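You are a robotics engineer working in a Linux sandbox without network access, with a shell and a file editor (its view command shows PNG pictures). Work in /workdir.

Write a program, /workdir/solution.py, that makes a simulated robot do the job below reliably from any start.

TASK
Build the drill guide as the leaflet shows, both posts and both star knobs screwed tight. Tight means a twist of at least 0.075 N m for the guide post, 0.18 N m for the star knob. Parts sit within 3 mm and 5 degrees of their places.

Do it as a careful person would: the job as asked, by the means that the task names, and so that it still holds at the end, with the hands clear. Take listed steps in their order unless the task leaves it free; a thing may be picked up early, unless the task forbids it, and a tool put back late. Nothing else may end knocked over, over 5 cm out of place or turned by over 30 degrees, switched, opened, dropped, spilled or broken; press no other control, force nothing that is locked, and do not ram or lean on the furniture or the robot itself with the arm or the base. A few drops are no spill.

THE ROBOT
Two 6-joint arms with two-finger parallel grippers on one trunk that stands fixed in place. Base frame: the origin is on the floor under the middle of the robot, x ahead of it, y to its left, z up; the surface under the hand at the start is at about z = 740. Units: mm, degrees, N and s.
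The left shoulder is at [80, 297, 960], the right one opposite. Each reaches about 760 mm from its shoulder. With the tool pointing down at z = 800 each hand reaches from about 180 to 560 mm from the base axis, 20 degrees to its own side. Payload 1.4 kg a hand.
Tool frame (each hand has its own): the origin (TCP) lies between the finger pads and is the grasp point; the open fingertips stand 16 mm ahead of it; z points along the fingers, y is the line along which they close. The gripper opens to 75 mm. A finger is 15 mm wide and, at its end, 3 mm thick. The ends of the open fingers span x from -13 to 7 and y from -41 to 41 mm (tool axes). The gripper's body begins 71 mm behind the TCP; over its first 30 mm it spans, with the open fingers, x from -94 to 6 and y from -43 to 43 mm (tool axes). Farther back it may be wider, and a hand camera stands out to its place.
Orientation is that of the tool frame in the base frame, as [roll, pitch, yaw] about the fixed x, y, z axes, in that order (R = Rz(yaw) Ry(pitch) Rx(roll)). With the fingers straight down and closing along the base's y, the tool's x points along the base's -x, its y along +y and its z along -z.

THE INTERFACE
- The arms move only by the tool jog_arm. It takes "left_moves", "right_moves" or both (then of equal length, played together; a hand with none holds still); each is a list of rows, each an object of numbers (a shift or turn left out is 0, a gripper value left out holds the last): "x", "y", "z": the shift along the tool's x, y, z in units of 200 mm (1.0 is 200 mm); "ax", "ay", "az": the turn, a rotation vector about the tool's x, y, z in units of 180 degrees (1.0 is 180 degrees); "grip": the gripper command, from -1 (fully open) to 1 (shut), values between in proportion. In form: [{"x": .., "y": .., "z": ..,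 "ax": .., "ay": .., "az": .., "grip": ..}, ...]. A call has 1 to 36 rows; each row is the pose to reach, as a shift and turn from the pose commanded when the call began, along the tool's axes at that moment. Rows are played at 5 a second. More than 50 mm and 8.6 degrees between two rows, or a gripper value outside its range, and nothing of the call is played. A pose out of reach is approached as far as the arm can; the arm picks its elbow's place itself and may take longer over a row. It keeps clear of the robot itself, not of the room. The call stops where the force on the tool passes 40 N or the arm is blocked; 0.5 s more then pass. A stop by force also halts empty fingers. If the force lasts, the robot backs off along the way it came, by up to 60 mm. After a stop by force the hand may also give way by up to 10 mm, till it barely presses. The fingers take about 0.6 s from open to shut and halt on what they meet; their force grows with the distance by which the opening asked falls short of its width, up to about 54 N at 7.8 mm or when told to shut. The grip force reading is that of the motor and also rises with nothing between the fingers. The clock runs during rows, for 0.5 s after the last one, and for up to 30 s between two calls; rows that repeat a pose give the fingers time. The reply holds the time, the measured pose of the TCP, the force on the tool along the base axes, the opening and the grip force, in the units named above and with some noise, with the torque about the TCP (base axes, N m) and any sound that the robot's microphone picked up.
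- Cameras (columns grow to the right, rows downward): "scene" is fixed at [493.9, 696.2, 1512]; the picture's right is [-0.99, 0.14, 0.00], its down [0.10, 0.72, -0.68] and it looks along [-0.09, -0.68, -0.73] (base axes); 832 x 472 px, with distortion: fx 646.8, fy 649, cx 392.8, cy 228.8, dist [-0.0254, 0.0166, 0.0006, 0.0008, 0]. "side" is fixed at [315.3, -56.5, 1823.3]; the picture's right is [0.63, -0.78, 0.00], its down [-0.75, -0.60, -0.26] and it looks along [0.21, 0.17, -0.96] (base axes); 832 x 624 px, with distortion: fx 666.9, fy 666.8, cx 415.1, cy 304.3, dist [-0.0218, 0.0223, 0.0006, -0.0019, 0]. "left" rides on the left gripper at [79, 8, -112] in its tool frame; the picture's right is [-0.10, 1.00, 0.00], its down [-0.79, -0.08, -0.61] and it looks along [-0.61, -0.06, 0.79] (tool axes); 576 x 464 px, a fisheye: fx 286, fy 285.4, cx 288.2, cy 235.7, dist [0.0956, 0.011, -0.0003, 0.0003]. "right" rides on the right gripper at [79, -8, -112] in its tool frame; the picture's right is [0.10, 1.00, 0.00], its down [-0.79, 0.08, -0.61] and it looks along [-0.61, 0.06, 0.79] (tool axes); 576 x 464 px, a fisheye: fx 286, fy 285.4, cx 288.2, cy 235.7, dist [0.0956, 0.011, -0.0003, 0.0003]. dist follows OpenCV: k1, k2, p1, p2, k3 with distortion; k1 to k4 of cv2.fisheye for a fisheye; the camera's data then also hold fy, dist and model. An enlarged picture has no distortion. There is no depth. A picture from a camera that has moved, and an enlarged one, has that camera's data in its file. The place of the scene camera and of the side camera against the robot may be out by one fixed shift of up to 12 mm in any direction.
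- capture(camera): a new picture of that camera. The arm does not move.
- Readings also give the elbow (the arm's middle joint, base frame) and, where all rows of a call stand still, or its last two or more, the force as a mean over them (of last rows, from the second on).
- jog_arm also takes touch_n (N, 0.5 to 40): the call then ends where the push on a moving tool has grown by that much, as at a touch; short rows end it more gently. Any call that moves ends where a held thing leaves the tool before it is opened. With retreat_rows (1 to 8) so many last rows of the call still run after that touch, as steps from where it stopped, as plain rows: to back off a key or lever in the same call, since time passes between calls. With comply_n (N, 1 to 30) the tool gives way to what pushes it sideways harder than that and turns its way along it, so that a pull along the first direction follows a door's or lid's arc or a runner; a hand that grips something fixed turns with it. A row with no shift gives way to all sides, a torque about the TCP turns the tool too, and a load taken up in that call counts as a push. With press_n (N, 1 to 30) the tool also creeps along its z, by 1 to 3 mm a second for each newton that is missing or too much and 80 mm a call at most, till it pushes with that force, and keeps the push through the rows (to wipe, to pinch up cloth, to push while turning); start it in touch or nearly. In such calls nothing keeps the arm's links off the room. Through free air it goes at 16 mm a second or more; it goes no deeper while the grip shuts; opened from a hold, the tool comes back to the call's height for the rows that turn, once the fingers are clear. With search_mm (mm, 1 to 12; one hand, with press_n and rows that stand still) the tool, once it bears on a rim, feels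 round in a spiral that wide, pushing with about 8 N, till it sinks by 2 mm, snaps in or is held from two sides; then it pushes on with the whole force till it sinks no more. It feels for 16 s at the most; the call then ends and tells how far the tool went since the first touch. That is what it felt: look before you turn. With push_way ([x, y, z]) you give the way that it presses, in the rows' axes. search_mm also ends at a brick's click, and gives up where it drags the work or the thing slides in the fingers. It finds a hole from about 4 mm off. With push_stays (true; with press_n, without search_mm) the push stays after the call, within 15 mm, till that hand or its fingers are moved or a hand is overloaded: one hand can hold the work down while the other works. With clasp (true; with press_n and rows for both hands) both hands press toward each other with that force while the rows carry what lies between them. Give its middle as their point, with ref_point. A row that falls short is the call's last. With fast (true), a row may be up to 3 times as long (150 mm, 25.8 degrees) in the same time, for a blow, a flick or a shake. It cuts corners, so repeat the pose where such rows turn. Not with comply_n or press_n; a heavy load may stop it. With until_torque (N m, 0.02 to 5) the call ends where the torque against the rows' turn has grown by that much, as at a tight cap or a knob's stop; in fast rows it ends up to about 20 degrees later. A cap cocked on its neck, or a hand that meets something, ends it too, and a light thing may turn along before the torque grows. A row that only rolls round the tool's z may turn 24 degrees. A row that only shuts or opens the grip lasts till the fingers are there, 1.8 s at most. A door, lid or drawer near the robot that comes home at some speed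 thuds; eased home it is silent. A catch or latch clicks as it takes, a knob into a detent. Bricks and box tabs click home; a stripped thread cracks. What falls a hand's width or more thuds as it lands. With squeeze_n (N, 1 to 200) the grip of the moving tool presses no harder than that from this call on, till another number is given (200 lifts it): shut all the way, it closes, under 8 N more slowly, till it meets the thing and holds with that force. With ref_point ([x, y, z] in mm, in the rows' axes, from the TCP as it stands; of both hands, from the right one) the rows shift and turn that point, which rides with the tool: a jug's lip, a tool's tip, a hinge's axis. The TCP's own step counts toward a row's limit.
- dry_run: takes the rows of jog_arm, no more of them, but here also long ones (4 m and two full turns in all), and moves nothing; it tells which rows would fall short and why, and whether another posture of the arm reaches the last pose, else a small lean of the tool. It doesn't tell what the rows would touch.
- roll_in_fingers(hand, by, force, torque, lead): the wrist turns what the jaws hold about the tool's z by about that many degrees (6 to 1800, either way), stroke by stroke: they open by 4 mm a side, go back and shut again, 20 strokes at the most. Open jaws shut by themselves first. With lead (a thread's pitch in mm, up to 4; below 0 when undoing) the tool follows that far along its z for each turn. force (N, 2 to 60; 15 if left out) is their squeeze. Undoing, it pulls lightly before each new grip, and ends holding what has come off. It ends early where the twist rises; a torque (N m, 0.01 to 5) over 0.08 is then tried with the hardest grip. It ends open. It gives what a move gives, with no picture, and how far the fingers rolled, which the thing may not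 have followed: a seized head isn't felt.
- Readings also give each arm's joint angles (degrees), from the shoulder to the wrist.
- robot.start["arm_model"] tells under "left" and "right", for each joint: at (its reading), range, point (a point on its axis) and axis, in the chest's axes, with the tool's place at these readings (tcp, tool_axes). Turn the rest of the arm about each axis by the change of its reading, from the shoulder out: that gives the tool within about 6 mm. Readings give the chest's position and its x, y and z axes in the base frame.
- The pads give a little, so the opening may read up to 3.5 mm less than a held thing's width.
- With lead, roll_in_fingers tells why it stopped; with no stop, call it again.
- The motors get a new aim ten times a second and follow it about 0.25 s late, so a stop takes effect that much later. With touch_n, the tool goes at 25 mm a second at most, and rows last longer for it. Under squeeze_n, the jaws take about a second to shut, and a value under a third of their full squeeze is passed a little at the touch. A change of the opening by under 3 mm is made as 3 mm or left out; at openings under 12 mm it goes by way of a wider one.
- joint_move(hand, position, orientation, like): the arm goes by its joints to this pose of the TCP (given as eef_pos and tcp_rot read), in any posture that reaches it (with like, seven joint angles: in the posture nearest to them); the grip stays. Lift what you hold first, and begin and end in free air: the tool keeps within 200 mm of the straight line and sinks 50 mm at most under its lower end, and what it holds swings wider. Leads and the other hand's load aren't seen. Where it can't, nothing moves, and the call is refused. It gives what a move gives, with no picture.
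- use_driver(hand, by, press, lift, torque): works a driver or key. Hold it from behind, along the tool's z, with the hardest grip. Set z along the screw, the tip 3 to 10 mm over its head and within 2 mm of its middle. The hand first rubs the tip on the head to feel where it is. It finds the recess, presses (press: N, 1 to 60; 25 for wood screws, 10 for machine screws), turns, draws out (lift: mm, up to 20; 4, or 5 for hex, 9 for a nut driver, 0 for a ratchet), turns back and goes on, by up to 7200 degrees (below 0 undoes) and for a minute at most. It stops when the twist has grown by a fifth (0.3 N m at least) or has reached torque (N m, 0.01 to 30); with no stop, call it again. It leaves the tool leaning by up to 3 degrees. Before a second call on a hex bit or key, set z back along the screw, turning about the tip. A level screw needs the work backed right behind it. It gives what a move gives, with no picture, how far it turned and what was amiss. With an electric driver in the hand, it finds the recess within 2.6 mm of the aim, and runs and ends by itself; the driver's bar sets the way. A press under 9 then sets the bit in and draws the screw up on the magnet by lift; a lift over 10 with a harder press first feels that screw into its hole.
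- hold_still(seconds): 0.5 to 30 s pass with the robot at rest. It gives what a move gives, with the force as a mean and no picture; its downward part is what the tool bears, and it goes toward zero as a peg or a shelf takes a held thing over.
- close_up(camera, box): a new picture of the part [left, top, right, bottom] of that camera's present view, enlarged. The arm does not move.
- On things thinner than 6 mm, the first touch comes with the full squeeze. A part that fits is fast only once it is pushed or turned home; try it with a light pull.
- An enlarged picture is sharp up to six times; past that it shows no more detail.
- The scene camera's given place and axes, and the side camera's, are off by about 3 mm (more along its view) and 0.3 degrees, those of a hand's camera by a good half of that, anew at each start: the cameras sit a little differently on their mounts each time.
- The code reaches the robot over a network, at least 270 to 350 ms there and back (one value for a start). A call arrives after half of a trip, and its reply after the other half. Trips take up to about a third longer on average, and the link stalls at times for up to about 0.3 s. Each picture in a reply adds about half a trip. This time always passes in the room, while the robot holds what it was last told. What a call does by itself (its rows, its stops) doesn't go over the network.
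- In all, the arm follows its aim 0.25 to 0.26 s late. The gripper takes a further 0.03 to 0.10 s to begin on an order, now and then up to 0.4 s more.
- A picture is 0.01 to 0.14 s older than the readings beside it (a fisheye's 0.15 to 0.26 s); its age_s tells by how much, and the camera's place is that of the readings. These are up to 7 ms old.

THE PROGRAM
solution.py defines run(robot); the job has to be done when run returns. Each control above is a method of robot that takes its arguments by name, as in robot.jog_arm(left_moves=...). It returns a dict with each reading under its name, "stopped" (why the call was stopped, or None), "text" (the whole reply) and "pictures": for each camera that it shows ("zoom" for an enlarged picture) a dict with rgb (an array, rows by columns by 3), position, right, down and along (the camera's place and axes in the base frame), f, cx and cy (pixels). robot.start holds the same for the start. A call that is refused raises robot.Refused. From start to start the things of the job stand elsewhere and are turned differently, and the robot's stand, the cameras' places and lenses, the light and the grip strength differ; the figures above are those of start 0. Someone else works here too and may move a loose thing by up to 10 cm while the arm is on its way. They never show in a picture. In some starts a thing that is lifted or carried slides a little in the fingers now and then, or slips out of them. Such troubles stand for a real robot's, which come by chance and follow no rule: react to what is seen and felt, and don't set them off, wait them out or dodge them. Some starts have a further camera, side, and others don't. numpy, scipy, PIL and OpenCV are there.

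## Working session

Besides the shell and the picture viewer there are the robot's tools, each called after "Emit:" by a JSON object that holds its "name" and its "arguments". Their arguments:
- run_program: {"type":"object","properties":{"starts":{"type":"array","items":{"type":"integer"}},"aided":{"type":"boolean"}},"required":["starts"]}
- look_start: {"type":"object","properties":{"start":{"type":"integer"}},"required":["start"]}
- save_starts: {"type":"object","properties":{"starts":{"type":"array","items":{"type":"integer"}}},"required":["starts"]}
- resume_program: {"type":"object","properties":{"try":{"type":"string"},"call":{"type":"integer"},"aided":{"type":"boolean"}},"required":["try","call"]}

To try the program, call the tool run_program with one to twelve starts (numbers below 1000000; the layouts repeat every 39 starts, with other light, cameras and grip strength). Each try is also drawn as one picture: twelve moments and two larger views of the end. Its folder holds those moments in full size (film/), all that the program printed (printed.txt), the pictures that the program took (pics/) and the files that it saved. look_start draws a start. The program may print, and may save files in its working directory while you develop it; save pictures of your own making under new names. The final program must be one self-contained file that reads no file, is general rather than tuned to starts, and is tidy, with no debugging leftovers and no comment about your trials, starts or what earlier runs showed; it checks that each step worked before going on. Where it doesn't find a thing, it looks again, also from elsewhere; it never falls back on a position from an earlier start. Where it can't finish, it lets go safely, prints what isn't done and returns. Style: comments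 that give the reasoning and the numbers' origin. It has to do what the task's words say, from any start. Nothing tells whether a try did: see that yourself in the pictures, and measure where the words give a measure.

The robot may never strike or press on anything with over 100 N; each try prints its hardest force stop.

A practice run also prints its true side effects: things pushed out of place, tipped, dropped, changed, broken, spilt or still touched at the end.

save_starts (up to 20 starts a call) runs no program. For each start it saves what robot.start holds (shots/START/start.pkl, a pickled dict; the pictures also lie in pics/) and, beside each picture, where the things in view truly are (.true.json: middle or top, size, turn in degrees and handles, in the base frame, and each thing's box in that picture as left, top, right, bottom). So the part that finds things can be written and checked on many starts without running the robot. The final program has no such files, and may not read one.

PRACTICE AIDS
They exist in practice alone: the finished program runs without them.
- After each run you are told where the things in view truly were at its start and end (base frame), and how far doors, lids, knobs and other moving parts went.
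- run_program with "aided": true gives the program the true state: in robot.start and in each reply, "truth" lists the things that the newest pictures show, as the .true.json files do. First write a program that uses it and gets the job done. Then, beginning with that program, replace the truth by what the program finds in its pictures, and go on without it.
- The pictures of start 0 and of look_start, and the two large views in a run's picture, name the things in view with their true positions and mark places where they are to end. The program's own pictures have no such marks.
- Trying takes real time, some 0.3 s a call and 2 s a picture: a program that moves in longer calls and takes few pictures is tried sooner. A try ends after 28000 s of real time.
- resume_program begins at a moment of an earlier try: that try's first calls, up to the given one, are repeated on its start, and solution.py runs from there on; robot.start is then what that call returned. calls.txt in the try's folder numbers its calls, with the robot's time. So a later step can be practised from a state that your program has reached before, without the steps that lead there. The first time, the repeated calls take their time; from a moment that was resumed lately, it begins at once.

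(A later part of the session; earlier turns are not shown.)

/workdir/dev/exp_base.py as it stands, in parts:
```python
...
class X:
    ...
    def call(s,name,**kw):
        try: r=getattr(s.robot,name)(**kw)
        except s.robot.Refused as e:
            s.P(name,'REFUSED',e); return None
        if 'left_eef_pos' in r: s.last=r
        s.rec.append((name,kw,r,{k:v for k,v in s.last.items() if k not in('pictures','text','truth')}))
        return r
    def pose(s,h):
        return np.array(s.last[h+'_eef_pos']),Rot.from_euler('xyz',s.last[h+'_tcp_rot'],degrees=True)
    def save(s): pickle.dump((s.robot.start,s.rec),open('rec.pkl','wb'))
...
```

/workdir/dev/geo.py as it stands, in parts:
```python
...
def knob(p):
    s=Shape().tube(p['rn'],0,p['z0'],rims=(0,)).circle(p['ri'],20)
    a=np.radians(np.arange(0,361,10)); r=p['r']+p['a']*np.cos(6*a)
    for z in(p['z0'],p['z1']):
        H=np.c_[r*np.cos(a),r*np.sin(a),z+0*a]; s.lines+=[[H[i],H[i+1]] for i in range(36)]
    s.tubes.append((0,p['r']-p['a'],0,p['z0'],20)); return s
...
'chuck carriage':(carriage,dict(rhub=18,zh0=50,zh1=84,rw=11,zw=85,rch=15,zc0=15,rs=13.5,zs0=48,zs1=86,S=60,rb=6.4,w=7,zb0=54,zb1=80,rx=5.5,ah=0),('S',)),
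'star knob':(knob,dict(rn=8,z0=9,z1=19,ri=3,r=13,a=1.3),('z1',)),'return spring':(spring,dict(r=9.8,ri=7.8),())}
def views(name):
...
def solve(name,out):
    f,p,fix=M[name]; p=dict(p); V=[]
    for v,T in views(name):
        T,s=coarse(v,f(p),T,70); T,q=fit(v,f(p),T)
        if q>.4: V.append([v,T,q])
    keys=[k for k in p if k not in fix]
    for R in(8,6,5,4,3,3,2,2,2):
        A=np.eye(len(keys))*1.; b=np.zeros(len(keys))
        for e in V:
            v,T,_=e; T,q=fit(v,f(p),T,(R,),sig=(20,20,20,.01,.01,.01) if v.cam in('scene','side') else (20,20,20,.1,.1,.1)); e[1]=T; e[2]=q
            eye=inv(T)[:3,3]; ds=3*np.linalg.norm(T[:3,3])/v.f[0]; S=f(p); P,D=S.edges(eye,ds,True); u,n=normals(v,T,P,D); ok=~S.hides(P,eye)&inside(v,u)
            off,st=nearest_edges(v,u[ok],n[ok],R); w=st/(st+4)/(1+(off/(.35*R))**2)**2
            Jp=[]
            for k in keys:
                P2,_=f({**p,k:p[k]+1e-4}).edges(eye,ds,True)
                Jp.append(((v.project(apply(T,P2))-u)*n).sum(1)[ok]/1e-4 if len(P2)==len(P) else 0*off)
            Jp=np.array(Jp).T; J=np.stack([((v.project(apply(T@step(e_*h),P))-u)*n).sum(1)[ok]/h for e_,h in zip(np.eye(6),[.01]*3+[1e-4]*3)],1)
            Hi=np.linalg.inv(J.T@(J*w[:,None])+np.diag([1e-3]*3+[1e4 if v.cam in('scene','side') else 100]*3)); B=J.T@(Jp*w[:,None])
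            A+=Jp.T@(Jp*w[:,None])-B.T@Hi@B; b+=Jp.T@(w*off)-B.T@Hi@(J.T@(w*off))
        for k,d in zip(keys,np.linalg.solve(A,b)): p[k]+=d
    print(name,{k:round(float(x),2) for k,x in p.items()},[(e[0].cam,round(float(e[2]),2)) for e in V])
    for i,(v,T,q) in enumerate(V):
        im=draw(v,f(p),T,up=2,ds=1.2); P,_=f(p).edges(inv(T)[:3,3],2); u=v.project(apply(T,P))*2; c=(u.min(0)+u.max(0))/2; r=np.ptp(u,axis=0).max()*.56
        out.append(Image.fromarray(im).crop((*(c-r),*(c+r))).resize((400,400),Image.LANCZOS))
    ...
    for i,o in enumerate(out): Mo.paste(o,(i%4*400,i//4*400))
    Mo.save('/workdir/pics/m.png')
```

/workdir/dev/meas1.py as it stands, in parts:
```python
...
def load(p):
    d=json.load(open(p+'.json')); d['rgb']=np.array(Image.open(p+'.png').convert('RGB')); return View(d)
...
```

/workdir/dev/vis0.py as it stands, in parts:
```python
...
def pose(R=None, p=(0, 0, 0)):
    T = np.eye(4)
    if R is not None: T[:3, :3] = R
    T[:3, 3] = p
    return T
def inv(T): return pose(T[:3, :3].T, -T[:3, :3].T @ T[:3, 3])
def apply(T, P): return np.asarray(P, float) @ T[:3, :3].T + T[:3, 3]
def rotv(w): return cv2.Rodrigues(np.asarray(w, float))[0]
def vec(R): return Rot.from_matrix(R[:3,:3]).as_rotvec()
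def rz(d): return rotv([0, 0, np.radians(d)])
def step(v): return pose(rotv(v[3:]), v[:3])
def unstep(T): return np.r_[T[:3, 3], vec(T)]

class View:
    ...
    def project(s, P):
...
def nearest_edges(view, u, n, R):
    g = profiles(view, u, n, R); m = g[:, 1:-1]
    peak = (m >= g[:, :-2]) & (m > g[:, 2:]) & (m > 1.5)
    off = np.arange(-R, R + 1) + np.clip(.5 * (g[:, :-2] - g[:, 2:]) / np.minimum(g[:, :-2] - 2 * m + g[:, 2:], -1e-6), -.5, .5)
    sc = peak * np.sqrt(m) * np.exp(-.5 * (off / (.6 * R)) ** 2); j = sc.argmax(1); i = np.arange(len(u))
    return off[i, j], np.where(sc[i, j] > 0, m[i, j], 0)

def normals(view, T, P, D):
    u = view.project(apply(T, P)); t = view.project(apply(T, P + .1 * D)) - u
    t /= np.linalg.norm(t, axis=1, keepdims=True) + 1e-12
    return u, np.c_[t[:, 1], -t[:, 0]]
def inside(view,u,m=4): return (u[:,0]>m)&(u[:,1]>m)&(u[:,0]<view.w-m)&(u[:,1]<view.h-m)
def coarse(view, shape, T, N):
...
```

```bash
cd /workdir; cat > dev/err2.py <<'EOF'
import sys; sys.path.insert(0,'/workdir/dev')
from vis0 import *
import pickle
np.set_printoptions(suppress=True,linewidth=200,precision=2)
I=[0,1,3,4,5,6]
def fk(m,q):
    T=np.eye(4); A=[];Pt=[]
    for i in I:
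        a=np.array(m['axis'][i]); a=a/np.linalg.norm(a); p=np.array(m['point'][i])+[0,0,960]
        A.append(T[:3,:3]@a); Pt.append(apply(T,p))
        R=rotv(a*np.radians(q[i]-m['at'][i])); T=T@pose(R,p-R@p)
    U,_,V=np.linalg.svd(np.array(m['tool_axes']).T)
    return T@pose(U@V,np.array(m['tcp'])+[0,0,960]),np.array(A),np.array(Pt)
D=pickle.load(open('/workdir/dev/err1.pkl','rb'))
for run,(am,L,ch) in D.items():
  for h in('left','right'):
    rows=[];ys=[];d0=[]
    for hh,q,Tr,Tt,ql,F,C in L:
        if hh!=h or ql<.7: continue
        T,A,Pt=fk(am[h],q); d0.append(unstep(inv(T)@Tr))
        p=Tr[:3,3]; Jq=np.vstack([np.cross(A,p-Pt).T*np.pi/180,A.T])
        R=Tr[:3,:3]; Z=np.zeros((3,3))
        sk=lambda v:np.cross(v,np.eye(3)).T
        tau=Jq[:3].T@F
        grav=np.array([np.cross(A[1],Pt[2]*.3+Pt[3]*.4+p*.3-Pt[1])[2],np.cross(A[2],Pt[3]*.6+p*.4-Pt[2])[2],np.cross(A[3],p-Pt[3])[2],np.cross(A[4],p-Pt[4])[2]])/100
        rows.append(dict(q=Jq,world=np.vstack([np.eye(3),Z]),wrot=np.vstack([-sk(p-Pt[0])*np.pi/180,np.eye(3)])[:,:2],tool=np.vstack([R,Z]),trot=np.vstack([Z,R])[:,:2],
            grav=Jq[:,1:5]*grav,fric=Jq[:,:3]*tau[:3]/30,scale=Jq*np.radians(q[I]-[40,30,80,50,90,0]),
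            link=np.vstack([np.c_[(Pt[2]-Pt[1])/264,(Pt[3]-Pt[2])/250],np.zeros((3,2))])))
        ys.append(np.r_[Tt[:3,3]-p,np.degrees(vec(Tt[:3,:3]@R.T))])
    print(run,h,len(ys),'fk-read',np.abs(d0).max(0)*[1,1,1,57,57,57], 'cam in tool',C[:3,3])
    y=np.concatenate(ys); w=np.tile([1/.4]*3+[1/.12]*3,len(ys))
    for keys in (['q'],['q','world'],['q','world','tool','trot'],['q','world','tool','trot','grav'],['q','world','tool','trot','fric'],['q','world','tool','trot','scale'],['q','world','tool','trot','wrot','link'],['q','world','tool','trot','wrot','link','grav','fric','scale']):
        J=np.vstack([np.hstack([r[k] for k in keys]) for r in rows]); sg=np.concatenate([[dict(q=3,world=5,tool=3,trot=.5,wrot=.5,grav=.5,fric=.3,scale=1,link=1)[k]]*rows[0][k].shape[1] for k in keys])
        x=np.linalg.solve(J.T@(J*w[:,None]**2)+np.diag(1/sg**2),J.T@(w*w*y)); r=(y-J@x).reshape(-1,6)
        print('  ',len(keys),keys[-1],r.std(0),x if len(keys)<=5 else '')
EOF
python3 dev/err2.py
```

```text
005_start3 left 22 fk-read [0.48 0.64 0.6  0.12 0.14 0.13] cam in tool [  78.19   -6.9  -112.29]
   1 q [2.18 0.94 0.8  0.35 0.49 0.15] [-0.27  0.88 -0.67  1.03  0.56 -2.44]
   2 world [2.06 0.98 0.85 0.36 0.48 0.15] [-0.1   0.29 -0.22  1.19  0.59 -2.28  2.62 -0.33 -2.15]
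   4 trot [1.72 0.92 0.79 0.34 0.48 0.15] [-0.2   1.15 -1.18  1.52  0.52 -2.39  1.39  0.68 -8.26 -0.72 -0.81 -7.95 -0.02 -0.22]
   5 grav [1.73 0.94 0.77 0.3  0.49 0.15] [-0.19  2.29 -2.06  1.54  0.52 -2.37 -0.03  2.03 -6.1  -0.89 -0.97 -7.55 -0.03 -0.33  0.18 -0.15 -0.08  0.42]
   5 fric [1.72 0.89 0.78 0.34 0.48 0.14] [-0.17  1.17 -1.27  1.59  0.53 -2.35  1.27  1.34 -7.71 -0.92 -1.01 -7.2  -0.02 -0.23  0.25  0.09 -0.06]
   5 scale [1.65 1.   0.71 0.31 0.48 0.18] [-0.11  0.93 -1.09  1.68  0.52 -2.35  2.19  0.28 -7.67 -0.13 -0.7  -6.33 -0.03 -0.18  0.84 -0.18 -0.26 -0.47  0.77 -0.11]
   6 link [1.67 1.   0.8  0.27 0.41 0.13] 
   9 scale [1.49 1.01 0.62 0.24 0.41 0.17] 
005_start3 right 22 fk-read [0.73 0.45 0.8  0.1  0.11 0.11] cam in tool [  78.19   -6.9  -112.29]
   1 q [1.48 1.23 1.53 0.44 0.41 0.18] [ 0.18 -1.65  2.46 -2.37 -0.16 -3.12]
   2 world [1.11 1.25 1.24 0.44 0.4  0.18] [ 0.52 -0.36  0.55 -1.83 -0.1  -2.79 -2.63 -5.72  0.77]
   4 trot [1.11 1.06 1.22 0.45 0.39 0.17] [ 0.67  0.22 -0.31 -1.56  0.03 -2.65 -2.86 -6.53 -2.5   0.97 -0.22 -3.96 -0.11 -0.  ]
   5 grav [1.1  1.   1.09 0.45 0.37 0.18] [ 0.63  0.59 -1.74 -1.67 -0.02 -2.69 -4.04 -7.42  3.08  1.24 -0.18  0.2  -0.07 -0.04  0.02 -0.5  -0.32  0.05]
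   5 fric [1.05 1.04 1.21 0.44 0.38 0.18] [ 0.63  0.35 -0.52 -1.48  0.05 -2.69 -3.48 -6.78 -1.54  1.06 -0.03 -3.05 -0.14 -0.    0.23  0.14 -0.1 ]
   5 scale [1.12 0.93 1.01 0.4  0.37 0.21] [ 0.64 -0.45 -0.25 -0.74  0.03 -2.68 -1.35 -5.08 -2.73  1.57 -0.19  0.13 -0.11 -0.06  0.64 -0.29 -0.78 -1.41  0.43 -0.04]
   6 link [1.15 1.08 1.08 0.38 0.34 0.17] 
   9 scale [1.02 0.93 0.79 0.3  0.3  0.2 ] 
005_start6 left 21 fk-read [0.66 0.56 0.55 0.09 0.13 0.08] cam in tool [  79.67   -7.58 -112.73]
   1 q [2.09 1.4  1.   0.34 0.5  0.16] [-2.1   0.29 -0.26  2.3  -2.56 -0.59]
   2 world [1.68 1.19 1.1  0.37 0.42 0.16] [-0.66 -0.5  -0.13  2.97 -2.33  0.8   9.43  7.01 -5.2 ]
   4 trot [1.29 0.85 0.87 0.37 0.4  0.16] [-0.6   1.01 -1.38  2.78 -2.09  0.86  7.62  7.79 -9.05  1.38  0.68 -9.9   0.26 -0.03]
   5 grav [1.3  0.89 0.84 0.32 0.38 0.16] [-0.55  2.59 -3.14  2.7  -2.09  0.91  5.74 10.09 -3.3   1.53  0.6  -7.06  0.24 -0.09  0.23 -0.44 -0.26  0.23]
   5 fric [1.31 0.88 0.83 0.36 0.39 0.16] [-0.61  1.12 -1.64  2.94 -2.07  0.85  7.29  8.11 -8.08  1.6   0.52 -8.63  0.27 -0.03 -0.03  0.1  -0.1 ]
   5 scale [1.2  0.9  0.72 0.31 0.38 0.19] [-0.55  0.77 -1.87  3.75 -2.07  0.94  8.4   7.49 -8.2   2.19  0.89 -5.33  0.26 -0.04  0.98 -0.31 -0.37 -1.21 -0.13 -0.2 ]
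   6 link [1.29 0.86 0.82 0.32 0.31 0.16] 
   9 scale [1.08 0.8  0.59 0.23 0.27 0.18] 
005_start6 right 22 fk-read [0.62 0.58 0.56 0.11 0.13 0.1 ] cam in tool [  79.67   -7.58 -112.73]
   1 q [2.15 1.91 1.16 0.35 0.55 0.19] [ 0.33 -0.99  1.54 -0.43  1.62  0.14]
   2 world [2.05 1.83 1.15 0.34 0.55 0.2 ] [ 0.01 -1.28  2.79 -1.34  1.56 -0.17  0.43  3.26  3.5 ]
   4 trot [2.04 0.99 0.97 0.31 0.56 0.2 ] [-0.04  0.04  1.25 -0.98  1.36 -0.23  0.72  2.05  1.78  3.61  1.47 -4.73  0.22 -0.15]
   5 grav [1.98 1.03 0.86 0.32 0.54 0.2 ] [ 0.06 -2.1   1.36 -1.24  1.33 -0.13  3.13  2.96  5.27  4.49  1.21  0.76  0.26  0.09 -0.39 -0.35 -0.36 -0.74]
   5 fric [1.88 1.06 0.92 0.31 0.57 0.22] [-0.01  0.11  1.26 -1.04  1.39 -0.22  0.35  1.39  3.03  3.14  1.76 -3.9   0.19 -0.17  0.5   0.12 -0.1 ]
   5 scale [2.01 0.95 0.89 0.3  0.54 0.23] [ 0.08 -1.61  2.48 -0.39  1.39 -0.17  5.53  5.18 -0.23  3.99  1.35 -0.99  0.19 -0.2   0.85  0.46 -0.7  -1.12 -0.21  0.  ]
   6 link [1.88 1.06 0.82 0.28 0.56 0.15] 
   9 scale [1.58 0.93 0.64 0.27 0.53 0.2 ] 
```

```bash
cd /workdir; python3 - <<'EOF'
s=open('dev/err2.py').read()
s=s.replace("rows=[];ys=[];d0=[]","rows=[];ys=[];d0=[];qp=None")
s=s.replace("if hh!=h or ql<.7: continue","if hh!=h: continue\n        dq=np.zeros(6) if qp is None else (q-qp)[I]; qp=q\n        if ql<.7 or not dq.any(): continue")
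s=s.replace("rows.append(dict(q=Jq,","rows.append(dict(back=Jq*np.tanh(dq/1.5),q=Jq,").replace("dict(q=3,","dict(back=.5,q=3,")
import re
s=re.sub(r"for keys in \(.*\):","for keys in (['q','world','tool','trot'],['q','world','tool','trot','back'],['q','world','tool','trot','back','grav'],['q','world','tool','trot','back','grav','wrot','link','scale']):",s)
s=s.replace("x if len(keys)<=5 else ''","x[14:] if len(keys)<=6 else ''")
open('dev/err2.py','w').write(s)
EOF
python3 dev/err2.py
```

```text
005_start3 left 21 fk-read [0.48 0.64 0.6  0.12 0.14 0.13] cam in tool [  78.19   -6.9  -112.29]
   4 trot [1.76 0.93 0.74 0.34 0.49 0.15] []
   5 back [1.77 0.91 0.64 0.34 0.49 0.14] [-0.01 -0.08 -0.04 -0.05  0.01  0.03]
   6 grav [1.79 0.9  0.62 0.32 0.49 0.14] [-0.01 -0.08 -0.05 -0.04 -0.01  0.03  0.12  0.23 -0.16  0.49]
   9 scale [1.51 0.96 0.55 0.25 0.42 0.14] 
005_start3 right 21 fk-read [0.73 0.45 0.8  0.1  0.11 0.11] cam in tool [  78.19   -6.9  -112.29]
   4 trot [1.03 1.08 1.27 0.43 0.35 0.18] []
   5 back [0.95 1.11 1.22 0.41 0.34 0.15] [-0.07 -0.07 -0.01 -0.08 -0.07 -0.04]
   6 grav [0.97 1.04 1.13 0.42 0.31 0.15] [-0.07 -0.02  0.   -0.   -0.1  -0.04  0.09 -0.5  -0.28  0.37]
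   9 scale [0.8  0.89 0.79 0.31 0.25 0.18] 
005_start6 left 20 fk-read [0.66 0.56 0.54 0.09 0.13 0.08] cam in tool [  79.67   -7.58 -112.73]
   4 trot [1.28 0.88 0.85 0.38 0.41 0.16] []
   5 back [1.32 0.87 0.79 0.37 0.37 0.14] [-0.04 -0.07 -0.04 -0.1  -0.01 -0.  ]
   6 grav [1.31 0.84 0.76 0.35 0.37 0.14] [-0.05 -0.05 -0.03 -0.03 -0.02 -0.01  0.24 -0.25 -0.29  0.29]
   9 scale [1.02 0.71 0.61 0.25 0.27 0.18] 
005_start6 right 21 fk-read [0.62 0.58 0.56 0.11 0.13 0.1 ] cam in tool [  79.67   -7.58 -112.73]
   4 trot [1.87 1.03 1.01 0.26 0.54 0.21] []
   5 back [1.9  0.99 0.87 0.27 0.53 0.2 ] [-0.04 -0.08 -0.04 -0.05 -0.06  0.01]
   6 grav [1.78 1.07 0.77 0.29 0.5  0.22] [ 0.01 -0.08 -0.03  0.02 -0.06 -0.   -0.51  0.06 -0.54 -0.54]
   9 scale [1.6  0.96 0.56 0.26 0.49 0.16] 
```

```bash
cd /workdir; cat > solution.py <<'EOF'
import sys; sys.path.insert(0,'/workdir/dev')
from exp_base import *
from vis0 import *
def run(robot):
    x=X(robot); P=x.P
    for h,sg in(('left',1),('right',-1)):
        x.call('joint_move',hand=h,position=[330,330*sg,1000],orientation=[180,0,180])
    for g in (-1,0,0.7,1):
        x.call('jog_arm',left_moves=[dict(grip=g)]*2,right_moves=[dict(grip=g)]*2)
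        for h in('left','right'): x.call('close_up',camera=h,box=[188,170,388,370])
    x.call('jog_arm',left_moves=[dict(grip=-1)]*2,right_moves=[dict(grip=-1)]*2)
    v=View(robot.start['pictures']['scene'])
    h='left' if v.T[1,3]>0 else 'right'; sg=1 if h=='left' else -1
    p=np.array([380,200*sg,1000.]); c=p+[0,0,70]; d=c-v.T[:3,3]; d/=np.linalg.norm(d)
    z=np.array([0,0,-1.]); z-=d*(z@d); z/=np.linalg.norm(z)
    for R in (np.c_[np.cross(-sg*d,z),-sg*d,z],np.c_[d,np.cross(z,d),z],np.c_[-d,np.cross(z,-d),z]):
        if x.call('joint_move',hand=h,position=p.tolist(),orientation=Rot.from_matrix(R).as_euler('xyz',degrees=True).tolist()):
            u=v.project(apply(inv(v.T),p-z*110))[0]; r=170*v.f[0]/np.linalg.norm(v.T[:3,3]-c)
            x.call('close_up',camera='scene',box=[int(max(0,u[0]-r)),int(max(0,u[1]-r)),int(min(v.w,u[0]+r)),int(min(v.h,u[1]+r))])
    x.save()
EOF
cat > dev/grip1.py <<'EOF'
import sys; sys.path.insert(0,'/workdir/dev')
from vis0 import *
import pickle
from PIL import Image
st,rec=pickle.load(open(f'/workdir/runs/{sys.argv[1]}/rec.pkl','rb')); out=[]
for n,kw,r,l in rec:
    if n=='joint_move': h=kw['hand']
    if n=='close_up' and kw['camera']=='scene':
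        v=View(r['pictures']['zoom']); Tr=pose(Rot.from_euler('xyz',l[h+'_tcp_rot'],degrees=True).as_matrix(),l[h+'_eef_pos'])
        a,z=np.meshgrid(np.arange(-160,120,.5),np.arange(-270,40,.5))
        P=np.stack([a,0*a,z],-1) if not out else np.stack([0*a-44,a+20,z],-1)
        u=v.project(apply(inv(v.T)@Tr,P.reshape(-1,3))).reshape(*a.shape,2).astype(np.float32)
        im=(255*(cv2.remap(v.rgb,u[...,0],u[...,1],cv2.INTER_CUBIC)/255.)**.55).astype(np.uint8)
        for k in range(-160,120,20):
            im[::3,(k+160)*2]=(255,0,0); cv2.putText(im,str(k+(20 if out else 0)),((k+160)*2,612),0,.35,(255,255,0))
        for k in range(-260,40,20):
            im[(k+270)*2,::3]=(255,0,0); cv2.putText(im,str(k),(0,(k+270)*2),0,.35,(255,255,0))
        out.append(im)
Image.fromarray(np.hstack(out)).save('/workdir/pics/m.png')
EOF
```

```text
(no output)
```

Emit:
{"name": "run_program", "arguments": {"starts": [9,18,19,34]}}

```text
start 9: the program ran to its end; ended at 16 s after 18 calls; force stops 0; side effects: none; picture: runs/007_start9/film.png
truly, at the start (base frame, mm): drill guide base middle [458.0, 146.0, 753.0], turned -84.0 degrees; centre insert middle [570.0, 288.0, 752.0], turned -93.0 degrees; drill bush middle [692.0, 225.0, 770.0], turned -86.0 degrees; spring seat middle [555.0, 343.0, 747.0], turned -87.0 degrees; return spring middle [356.0, 226.0, 767.0], turned -53.0 degrees; spring seat middle [477.0, 348.0, 747.0], turned -84.0 degrees; return spring middle [603.0, 367.0, 767.0], turned -78.0 degrees; chuck carriage middle [630.0, 10.0, 806.0], turned -100.0 degrees; top yoke middle [460.0, -98.0, 748.0], turned -82.0 degrees; guide post middle [683.0, 350.0, 836.0], turned 4.0 degrees; star knob middle [357.0, -219.0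, 750.0], turned 8.0 degrees; guide post middle [688.0, 285.0, 836.0], turned 4.0 degrees; star knob middle [521.0, -242.0, 750.0], turned 21.0 degrees; carriage rest middle [630.0, 10.0, 776.0], turned -100.0 degrees; post rack middle [688.0, 285.0, 757.0], turned -86.0 degrees
truly, at the end (base frame, mm): drill guide base middle [458.0, 146.0, 753.0], turned -84.0 degrees; centre insert middle [570.0, 288.0, 752.0], turned -93.0 degrees; drill bush middle [692.0, 225.0, 770.0], turned -86.0 degrees; spring seat middle [555.0, 343.0, 747.0], turned -87.0 degrees; return spring middle [356.0, 226.0, 767.0], turned -53.0 degrees; spring seat middle [477.0, 348.0, 747.0], turned -84.0 degrees; return spring middle [603.0, 367.0, 767.0], turned -78.0 degrees; chuck carriage middle [630.0, 10.0, 806.0], turned -100.0 degrees; top yoke middle [460.0, -98.0, 748.0], turned -82.0 degrees; guide post middle [683.0, 350.0, 836.0], turned 4.0 degrees; star knob middle [357.0, -219.0, 750.0], turned 8.0 degrees; guide post middle [688.0, 285.0, 836.0], turned 4.0 degrees; star knob middle [521.0, -242.0, 750.0], turned 21.0 degrees; post rack middle [688.0, 285.0, 757.0], turned -86.0 degrees

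start 18: the program ran to its end; ended at 19 s after 20 calls; force stops 0; side effects: none; picture: runs/007_start18/film.png
truly, at the start (base frame, mm): drill guide base middle [437.0, -29.0, 753.0], turned -72.0 degrees; centre insert middle [388.0, 121.0, 752.0], turned -80.0 degrees; drill bush middle [619.0, 59.0, 770.0], turned -73.0 degrees; spring seat middle [501.0, 173.0, 747.0], turned -91.0 degrees; return spring middle [398.0, 214.0, 767.0], turned -96.0 degrees; spring seat middle [518.0, 285.0, 747.0], turned -75.0 degrees; return spring middle [439.0, 211.0, 767.0], turned -61.0 degrees; chuck carriage middle [577.0, -248.0, 806.0], turned -110.0 degrees; top yoke middle [420.0, -258.0, 748.0], turned -97.0 degrees; guide post middle [583.0, 178.0, 836.0], turned 17.0 degrees; star knob middle [342.0, -371.0, 750.0], turned -1.0 degrees; guide post middle [602.0, 116.0, 836.0], turned 17.0 degrees; star knob middle [397.0, -408.0, 750.0], turned -16.0 degrees; carriage rest middle [577.0, -248.0, 776.0], turned -110.0 degrees; post rack middle [602.0, 116.0, 757.0], turned -73.0 degrees
truly, at the end (base frame, mm): drill guide base middle [437.0, -29.0, 753.0], turned -72.0 degrees; centre insert middle [388.0, 121.0, 752.0], turned -80.0 degrees; drill bush middle [619.0, 59.0, 770.0], turned -73.0 degrees; spring seat middle [501.0, 173.0, 747.0], turned -91.0 degrees; return spring middle [398.0, 214.0, 767.0], turned -96.0 degrees; spring seat middle [518.0, 285.0, 747.0], turned -75.0 degrees; return spring middle [439.0, 211.0, 767.0], turned -61.0 degrees; chuck carriage middle [577.0, -248.0, 806.0], turned -110.0 degrees; top yoke middle [420.0, -258.0, 748.0], turned -97.0 degrees; guide post middle [583.0, 178.0, 836.0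], turned 17.0 degrees; star knob middle [342.0, -371.0, 750.0], turned -1.0 degrees; guide post middle [602.0, 116.0, 836.0], turned 17.0 degrees; star knob middle [397.0, -408.0, 750.0], turned -16.0 degrees; post rack middle [602.0, 116.0, 757.0], turned -73.0 degrees; carriage rest middle [577.0, -248.0, 776.0], turned -110.0 degrees

start 19: the program ran to its end; ended at 21 s after 21 calls; force stops 0; side effects: none; picture: runs/007_start19/film.png
truly, at the start (base frame, mm): drill guide base middle [487.0, -37.0, 753.0], turned -60.0 degrees; centre insert middle [378.0, 129.0, 752.0], turned -92.0 degrees; drill bush middle [578.0, 136.0, 770.0], turned -92.0 degrees; spring seat middle [360.0, 69.0, 747.0], turned -104.0 degrees; return spring middle [497.0, 117.0, 767.0], turned -80.0 degrees; spring seat middle [495.0, 288.0, 747.0], turned -80.0 degrees; return spring middle [413.0, 222.0, 767.0], turned -126.0 degrees; chuck carriage middle [650.0, -201.0, 806.0], turned -94.0 degrees; top yoke middle [521.0, -255.0, 748.0], turned -46.0 degrees; guide post middle [583.0, 261.0, 836.0], turned -2.0 degrees; star knob middle [350.0, -252.0, 750.0], turned -30.0 degrees; guide post middle [581.0, 196.0, 836.0], turned -2.0 degrees; star knob middle [410.0, -358.0, 750.0], turned -1.0 degrees; carriage rest middle [650.0, -201.0, 776.0], turned -94.0 degrees; post rack middle [581.0, 196.0, 757.0], turned -92.0 degrees
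truly, at the end (base frame, mm): drill guide base middle [487.0, -37.0, 753.0], turned -60.0 degrees; centre insert middle [378.0, 129.0, 752.0], turned -92.0 degrees; drill bush middle [578.0, 136.0, 770.0], turned -92.0 degrees; spring seat middle [360.0, 69.0, 747.0], turned -104.0 degrees; return spring middle [497.0, 117.0, 767.0], turned -80.0 degrees; spring seat middle [495.0, 288.0, 747.0], turned -80.0 degrees; return spring middle [413.0, 222.0, 767.0], turned -126.0 degrees; chuck carriage middle [650.0, -201.0, 806.0], turned -94.0 degrees; top yoke middle [521.0, -255.0, 748.0], turned -46.0 degrees; guide post middle [583.0, 261.0, 836.0], turned -2.0 degrees; star knob middle [350.0, -252.0, 750.0], turned -30.0 degrees; guide post middle [581.0, 196.0, 836.0], turned -2.0 degrees; star knob middle [410.0, -358.0, 750.0], turned -1.0 degrees; carriage rest middle [650.0, -201.0, 776.0], turned -94.0 degrees; post rack middle [581.0, 196.0, 757.0], turned -92.0 degrees

start 34: the program ran to its end; ended at 21 s after 21 calls; force stops 0; side effects: none; picture: runs/007_start34/film.png
truly, at the start (base frame, mm): drill guide base middle [434.0, 82.0, 753.0], turned -116.0 degrees; centre insert middle [457.0, 230.0, 752.0], turned -92.0 degrees; drill bush middle [636.0, 219.0, 770.0], turned -92.0 degrees; spring seat middle [488.0, 310.0, 747.0], turned -80.0 degrees; return spring middle [340.0, 215.0, 767.0], turned -89.0 degrees; spring seat middle [410.0, 367.0, 747.0], turned -80.0 degrees; return spring middle [336.0, 351.0, 767.0], turned -91.0 degrees; chuck carriage middle [592.0, -58.0, 806.0], turned -76.0 degrees; top yoke middle [460.0, -114.0, 748.0], turned -92.0 degrees; guide post middle [640.0, 344.0, 836.0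], turned -2.0 degrees; star knob middle [347.0, -198.0, 750.0], turned -38.0 degrees; guide post middle [638.0, 279.0, 836.0], turned -2.0 degrees; star knob middle [424.0, -302.0, 750.0], turned 9.0 degrees; carriage rest middle [592.0, -58.0, 776.0], turned -76.0 degrees; post rack middle [638.0, 279.0, 757.0], turned -92.0 degrees
truly, at the end (base frame, mm): drill guide base middle [434.0, 82.0, 753.0], turned -116.0 degrees; centre insert middle [457.0, 230.0, 752.0], turned -92.0 degrees; drill bush middle [636.0, 219.0, 770.0], turned -92.0 degrees; spring seat middle [488.0, 310.0, 747.0], turned -80.0 degrees; return spring middle [340.0, 215.0, 767.0], turned -89.0 degrees; spring seat middle [410.0, 367.0, 747.0], turned -80.0 degrees; return spring middle [336.0, 351.0, 767.0], turned -91.0 degrees; chuck carriage middle [592.0, -58.0, 806.0], turned -76.0 degrees; top yoke middle [460.0, -114.0, 748.0], turned -92.0 degrees; guide post middle [640.0, 344.0, 836.0], turned -2.0 degrees; star knob middle [347.0, -198.0, 750.0], turned -38.0 degrees; guide post middle [638.0, 279.0, 836.0], turned -2.0 degrees; star knob middle [424.0, -302.0, 750.0], turned 9.0 degrees; post rack middle [638.0, 279.0, 757.0], turned -92.0 degrees; carriage rest middle [592.0, -58.0, 776.0], turned -76.0 degrees
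```

```bash
cd /workdir; cat runs/007*/log.txt; python3 dev/grip1.py 007_start9; d=runs/007_start9/pics; ls $d | grep zoom.png | tr '\n' ' '
```

```text
joint_move REFUSED it found no way there; nothing moved
joint_move REFUSED it found no way there; nothing moved
joint_move REFUSED it found no way there; nothing moved
joint_move REFUSED it found no way there; nothing moved
004_zoom.png 005_zoom.png 008_zoom.png 009_zoom.png 011_zoom.png 012_zoom.png 015_zoom.png 016_zoom.png Traceback (most recent call last):
  File "/workdir/dev/grip1.py", line 19, in <module>
    Image.fromarray(np.hstack(out)).save('/workdir/pics/m.png')
                    ~~~~~~~~~^^^^^
    return _nx.concatenate(arrs, 1, dtype=dtype, casting=casting)
           ~~~~~~~~~~~~~~~^^^^^^^^^^^^^^^^^^^^^^^^^^^^^^^^^^^^^^^
ValueError: need at least one array to concatenate
```

View /workdir/pics/m.png

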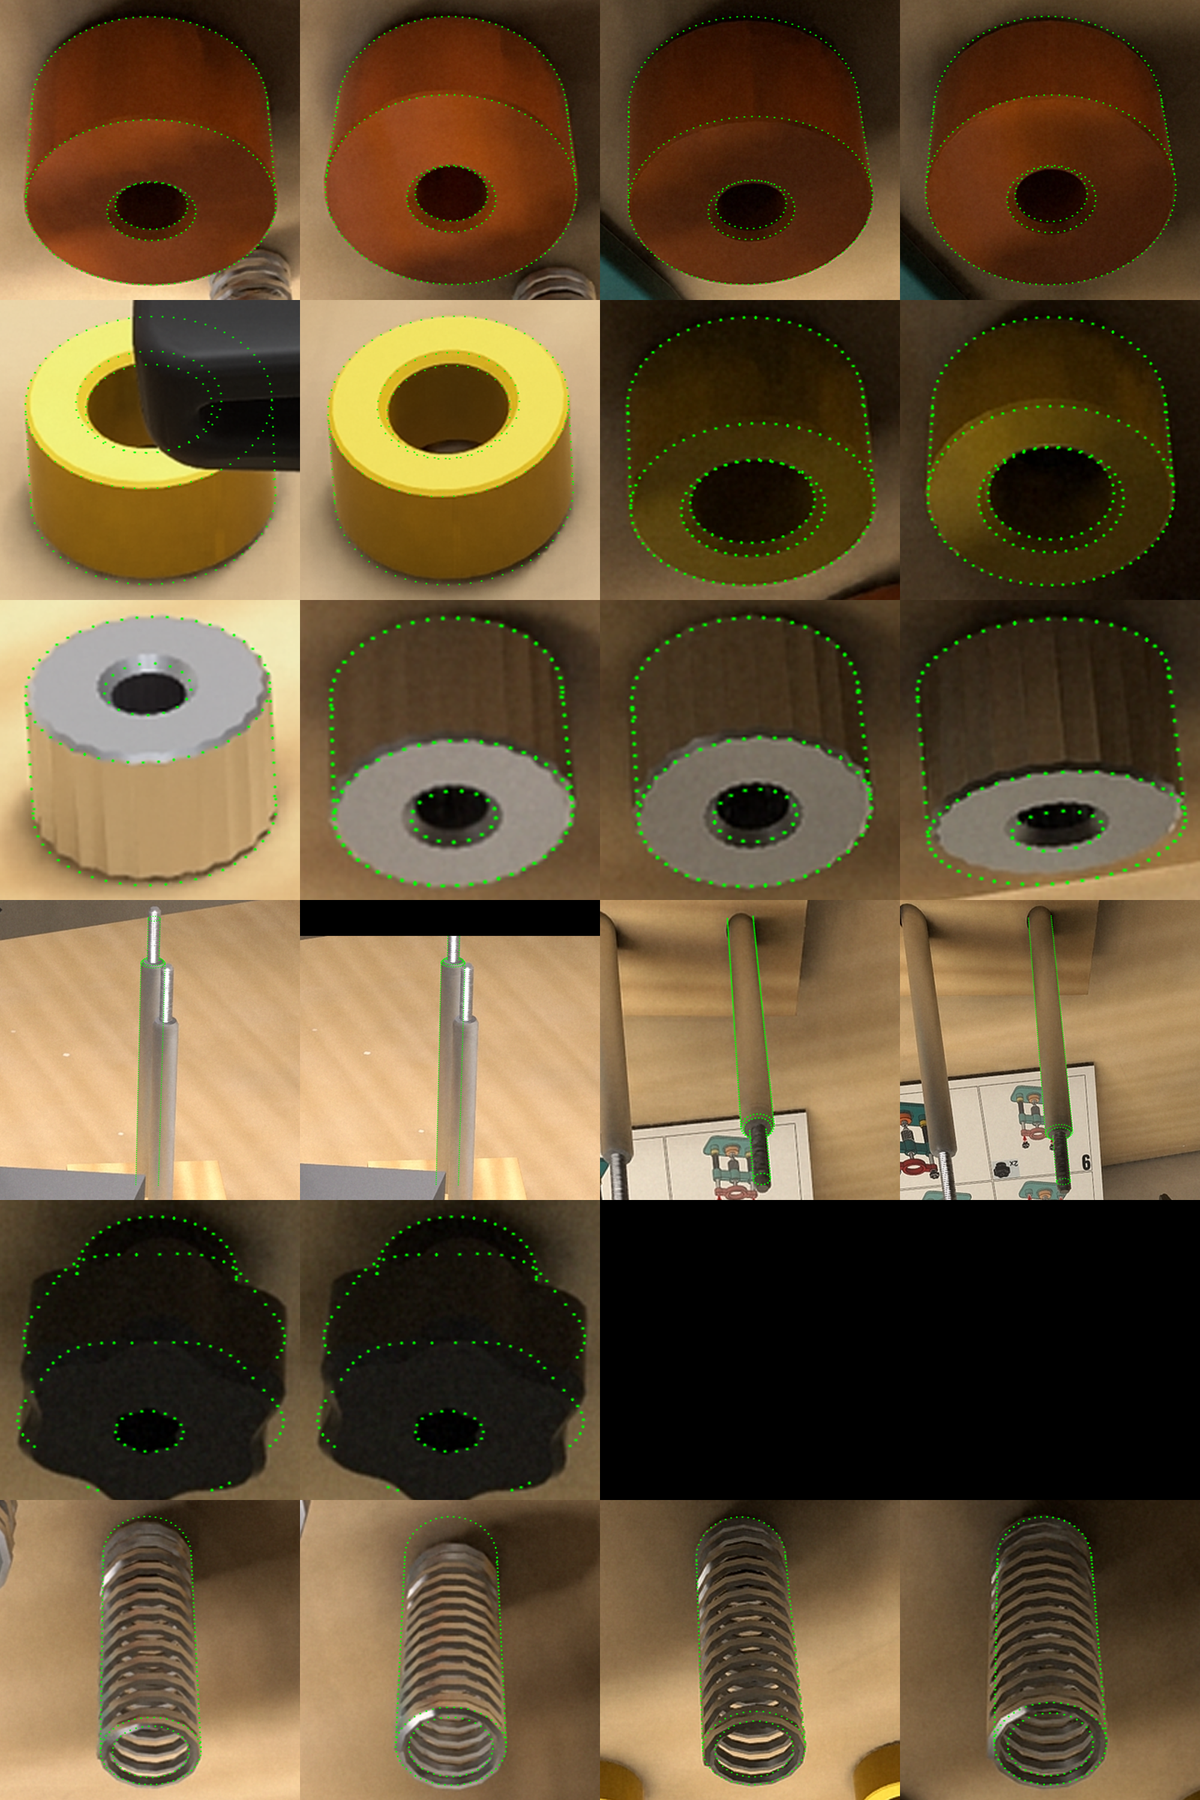

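```bash
cd /workdir; python3 dev/grip1.py 007_start19
```

```text
(no output)
```

View /workdir/pics/m.png

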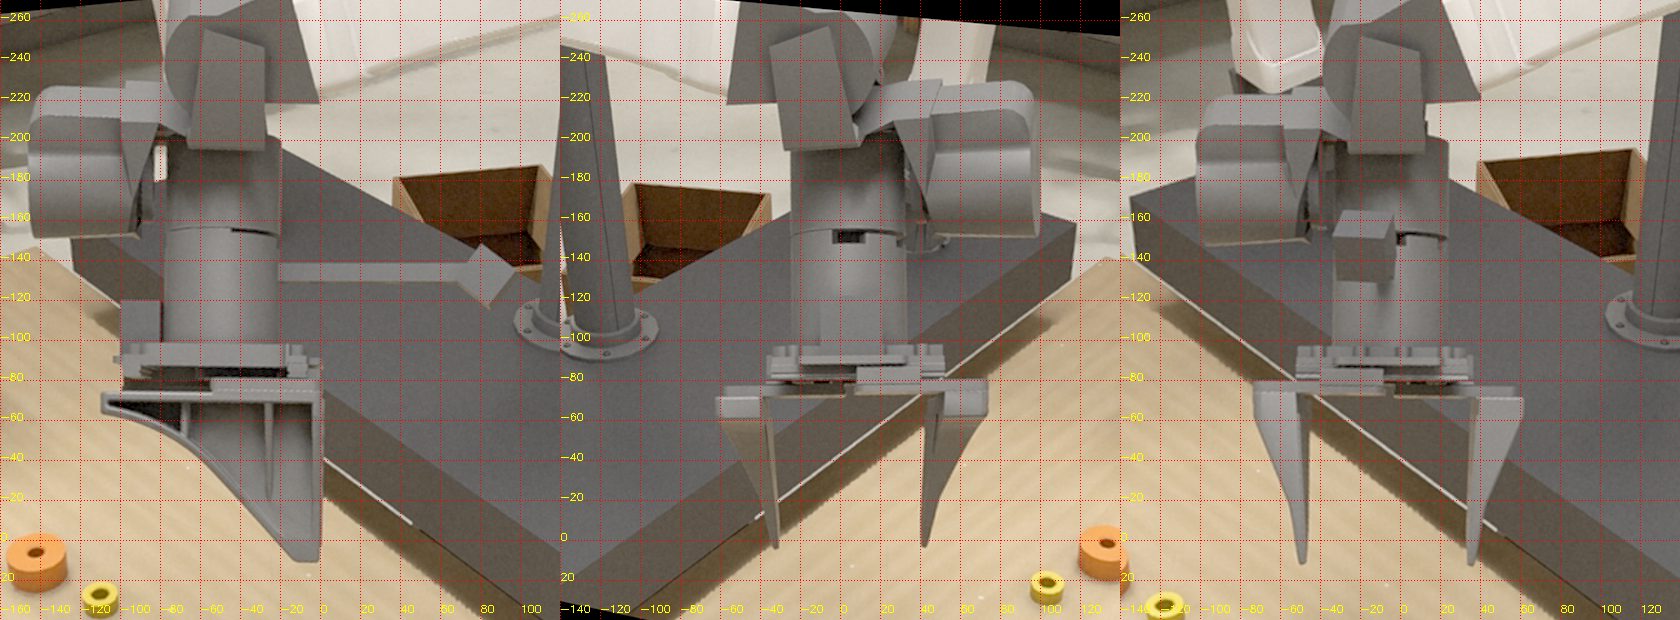

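```bash
cd /workdir; cat > dev/grip2.py <<'EOF'
import sys; sys.path.insert(0,'/workdir/dev')
from vis0 import *
import pickle
from PIL import Image
st,rec=pickle.load(open(f'/workdir/runs/007_start19/rec.pkl','rb')); out=[]
for n,kw,r,l in rec:
    if n=='close_up' and kw['camera']=='left':
        h='left'; v=View(r['pictures']['zoom']); Tr=pose(Rot.from_euler('xyz',l[h+'_tcp_rot'],degrees=True).as_matrix(),l[h+'_eef_pos'])
        g=l[h+'_finger_gap']/2; im=(255*(v.rgb/255.)**.5).astype(np.uint8); C=inv(v.T)@Tr
        for s in(-1,1):
            for pl,col in(([(7,0,14),(7,1.2,-10),(7,3,-70)],(255,0,0)),([(7,3,14),(7,8,-10),(7,28,-60)],(0,255,0)),([(7,0,14),(-7,0,14),(-57,2,-42),(-100,3,-62)],(0,0,255))):
                P=np.array(pl,float); P[:,1]=s*(P[:,1]+g); cv2.polylines(im,[np.round(v.project(apply(C,P))*8).astype(np.int32)],False,col,1,cv2.LINE_AA,3)
        out.append(im); print(g*2,v.f)
Image.fromarray(np.hstack([out[0],out[1],out[2]])).save('/workdir/pics/m.png')
EOF
python3 dev/grip2.py
```

```text
75.1 [756.6 756.6]
38.0 [756.6 756.6]
11.0 [756.6 756.6]
0.0 [756.6 756.6]
```

View /workdir/pics/m.png

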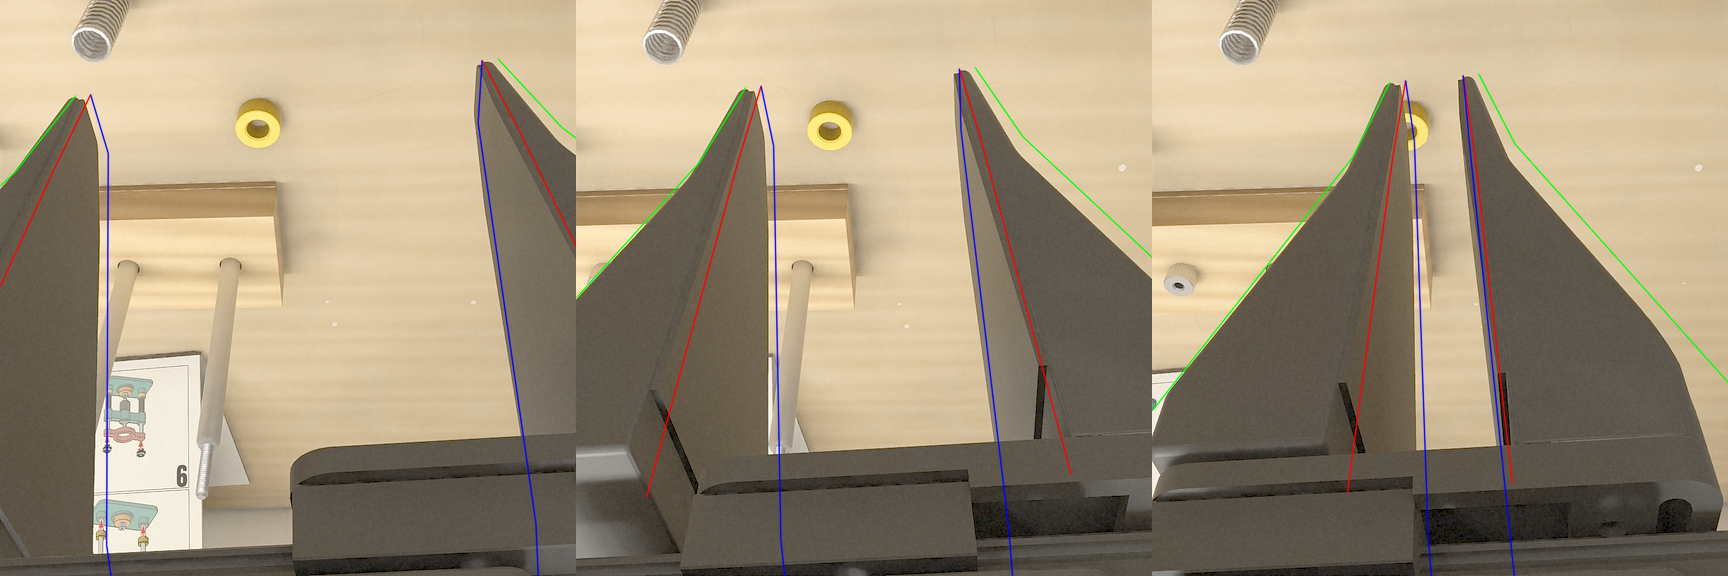

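```bash
cd /workdir; cat > dev/grip3.py <<'EOF'
import sys; sys.path.insert(0,'/workdir/dev')
from vis0 import *
import pickle
from scipy.optimize import least_squares
np.set_printoptions(suppress=True,precision=2,linewidth=160)
V0=np.array([(7,0,14),(-7,0,14),(-30,1,-11.5),(7,2.3,14),(7,7,-10),(7,17,-36)],float)
SEG=[(0,1,.15,.9),(1,2,.12,1),(3,4,.08,.9),(4,5,.1,1),(0,3,.35,.65)]
def pts(V,g):
    P=[];D=[]
    for s in(-1,1):
        W=V*[1,s,1]+[0,s*g/2,0]
        for a,b,t0,t1 in SEG:
            t=np.linspace(t0,t1,8)[:,None]; P.append(W[a]+t*(W[b]-W[a])); D.append(np.tile((W[b]-W[a])/np.linalg.norm(W[b]-W[a]),(8,1)))
    return np.vstack(P),np.vstack(D)
def Tr(l,h): return pose(Rot.from_euler('xyz',l[h+'_tcp_rot'],degrees=True).as_matrix(),l[h+'_eef_pos'])
cams=[]
for s in(9,18,19,34):
    st,rec=pickle.load(open(f'/workdir/runs/007_start{s}/rec.pkl','rb'))
    for h in('left','right'):
        L=[(View(r['pictures']['zoom']),l) for n,kw,r,l in rec if n=='close_up' and kw['camera']==h][:2]
        cams.append([(v,inv(v.T)@Tr(l,h),l[h+'_finger_gap']) for v,l in L])
for s in range(0,39,2):
    st=pickle.load(open(f'/workdir/shots/{s}/start.pkl','rb'))
    for h in('left','right'):
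        v=View(st['pictures'][h]); cams.append([(v,inv(v.T)@Tr(st,h),st[h+'_finger_gap'])])
print('given mounts',np.std([inv(c[0][1])[:3,3] for c in cams[8::2]],0),np.mean([inv(c[0][1])[:3,3] for c in cams[8::2]],0))
V=V0.copy(); X=np.zeros((len(cams),6))
for R in(14,10,7,5,4,3,3,2,2):
    A=np.eye(18)/3**2; b=(V0-V).ravel()/9; keep=[]
    for k,c in enumerate(cams):
        JJ=[];JV=[];O=[];W=[]
        for v,T,g in c:
            T=step(X[k])@T; P,D=pts(V,g); u,n=normals(v,T,P,D); Rr=R if v.f[0]>400 else max(2,R//2); ok=inside(v,u)
            off,st=nearest_edges(v,u,n,Rr); O.append(off); W.append(ok*st/(st+10)/(1+(off/(.4*Rr))**2)**2/.5)
            JJ.append(np.stack([((v.project(apply(step(e*h)@T,P))-u)*n).sum(1)/h for e,h in zip(np.eye(6),[.01]*3+[1e-4]*3)],1))
            JV.append(np.stack([((v.project(apply(T,pts(V+e.reshape(6,3)*.01,g)[0]))-u)*n).sum(1)/.01 for e in np.eye(18)],1))
        J,Jv,o,w=np.vstack(JJ),np.vstack(JV),np.concatenate(O),np.concatenate(W); Pi=np.diag(1/np.array([1.5,1.5,2,.003,.003,.003])**2)
        Hi=np.linalg.inv(J.T@(J*w[:,None])+Pi); B=J.T@(Jv*w[:,None]); g_=J.T@(w*o)-Pi@X[k]
        A+=Jv.T@(Jv*w[:,None])-B.T@Hi@B; b+=Jv.T@(w*o)-B.T@Hi@g_; keep.append((Hi,B,g_,o))
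    d=np.linalg.solve(A,b)*(R<14); V+=d.reshape(6,3)
    for k,(Hi,B,g_,o) in enumerate(keep): X[k]+=Hi@(g_-B@d)
print(V); print(X[:8]*[1,1,1,57,57,57]); print(X.mean(0),X.std(0)*[1,1,1,57,57,57]); print([round(float(np.median(np.abs(k[3]))),2) for k in keep[:12]])
print('true mounts',np.std([inv(step(x)@c[0][1])[:3,3] for x,c in zip(X[8::2],cams[8::2])],0))
EOF
python3 dev/grip3.py
python3 - <<'EOF'
s=open('/workdir/dev/geo.py').read()
s=s.replace("zs=158","zs=153").replace("r=p['r']+p['a']*np.cos(6*a)","r=p['r']+p['a']*np.cos(6*a)+p['b']*np.cos(12*a)").replace("r=13,a=1.3)","r=13,a=1.3,b=0)")
s=s.replace("np.arange(0,361,10)","np.arange(0,361,5)").replace("range(36)","range(72)")
s=s.replace("T,s=coarse(v,f(p),T,70);","T,s=max([coarse(v,f(p),T@pose(rz(a)),70) for a in (range(0,60,10) if 'knob' in name else [0])],key=lambda e:e[1]);").replace("if q>.4","if q>.3")
open('/workdir/dev/geo.py','w').write(s)
EOF
python3 dev/geo.py post knob;  python3 -c "
from PIL import Image
i=Image.open('/workdir/pics/m.png').point(lambda v:255*(v/255)**.6); i.resize((i.width*3//4,i.height*3//4),Image.LANCZOS).save('/workdir/pics/m.png')"
```

```text
given mounts [0.48 0.47 0.2 ] [  78.9     7.7  -112.41]
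[[  4.93   0.07  15.78]
 [ -6.64  -0.08  14.63]
 [-29.3    0.63 -12.13]
 [  5.98   2.59  16.33]
 [  5.85   7.65 -11.54]
 [  6.09  17.56 -35.77]]
[[-0.01  0.37  2.85 -0.05  0.23 -0.13]
 [ 0.13 -0.97 -2.96 -0.14 -0.31 -0.03]
 [-2.17  0.61  1.43 -0.03  0.17 -0.05]
 [ 1.11  0.38  3.88 -0.02 -0.04  0.12]
 [-1.45  0.76 -2.39  0.04  0.05  0.02]
 [ 0.33 -0.66  4.84 -0.11 -0.06  0.08]
 [-0.01 -0.09 -0.5   0.05 -0.01 -0.12]
 [ 1.08  1.06  0.79 -0.13 -0.21 -0.02]]
[-0.2   0.03  0.07  0.   -0.   -0.  ] [0.95 0.97 2.28 0.06 0.07 0.09]
[0.16, 0.33, 0.4, 1.6, 0.16, 0.2, 0.2, 0.25, 0.09, 0.09, 0.43, 0.08]
true mounts [1.32 1.   2.01]
guide post {'r': 6.0, 'zs': 153.39, 'ch': 1.01, 'rs': 2.94} [('scene', 0.79), ('scene', 0.79), ('side', 0.89), ('left', 0.41), ('left', 0.8), ('left', 0.84), ('left', 0.86)]
star knob {'rn': 9.04, 'z0': 9.13, 'z1': 19.0, 'ri': 3.28, 'r': 13.85, 'a': 1.35, 'b': -0.01} [('scene', 0.76), ('scene', 0.72), ('side', 0.7), ('side', 0.73), ('right', 0.64), ('right', 0.65), ('right', 0.72), ('right', 0.77)]
```

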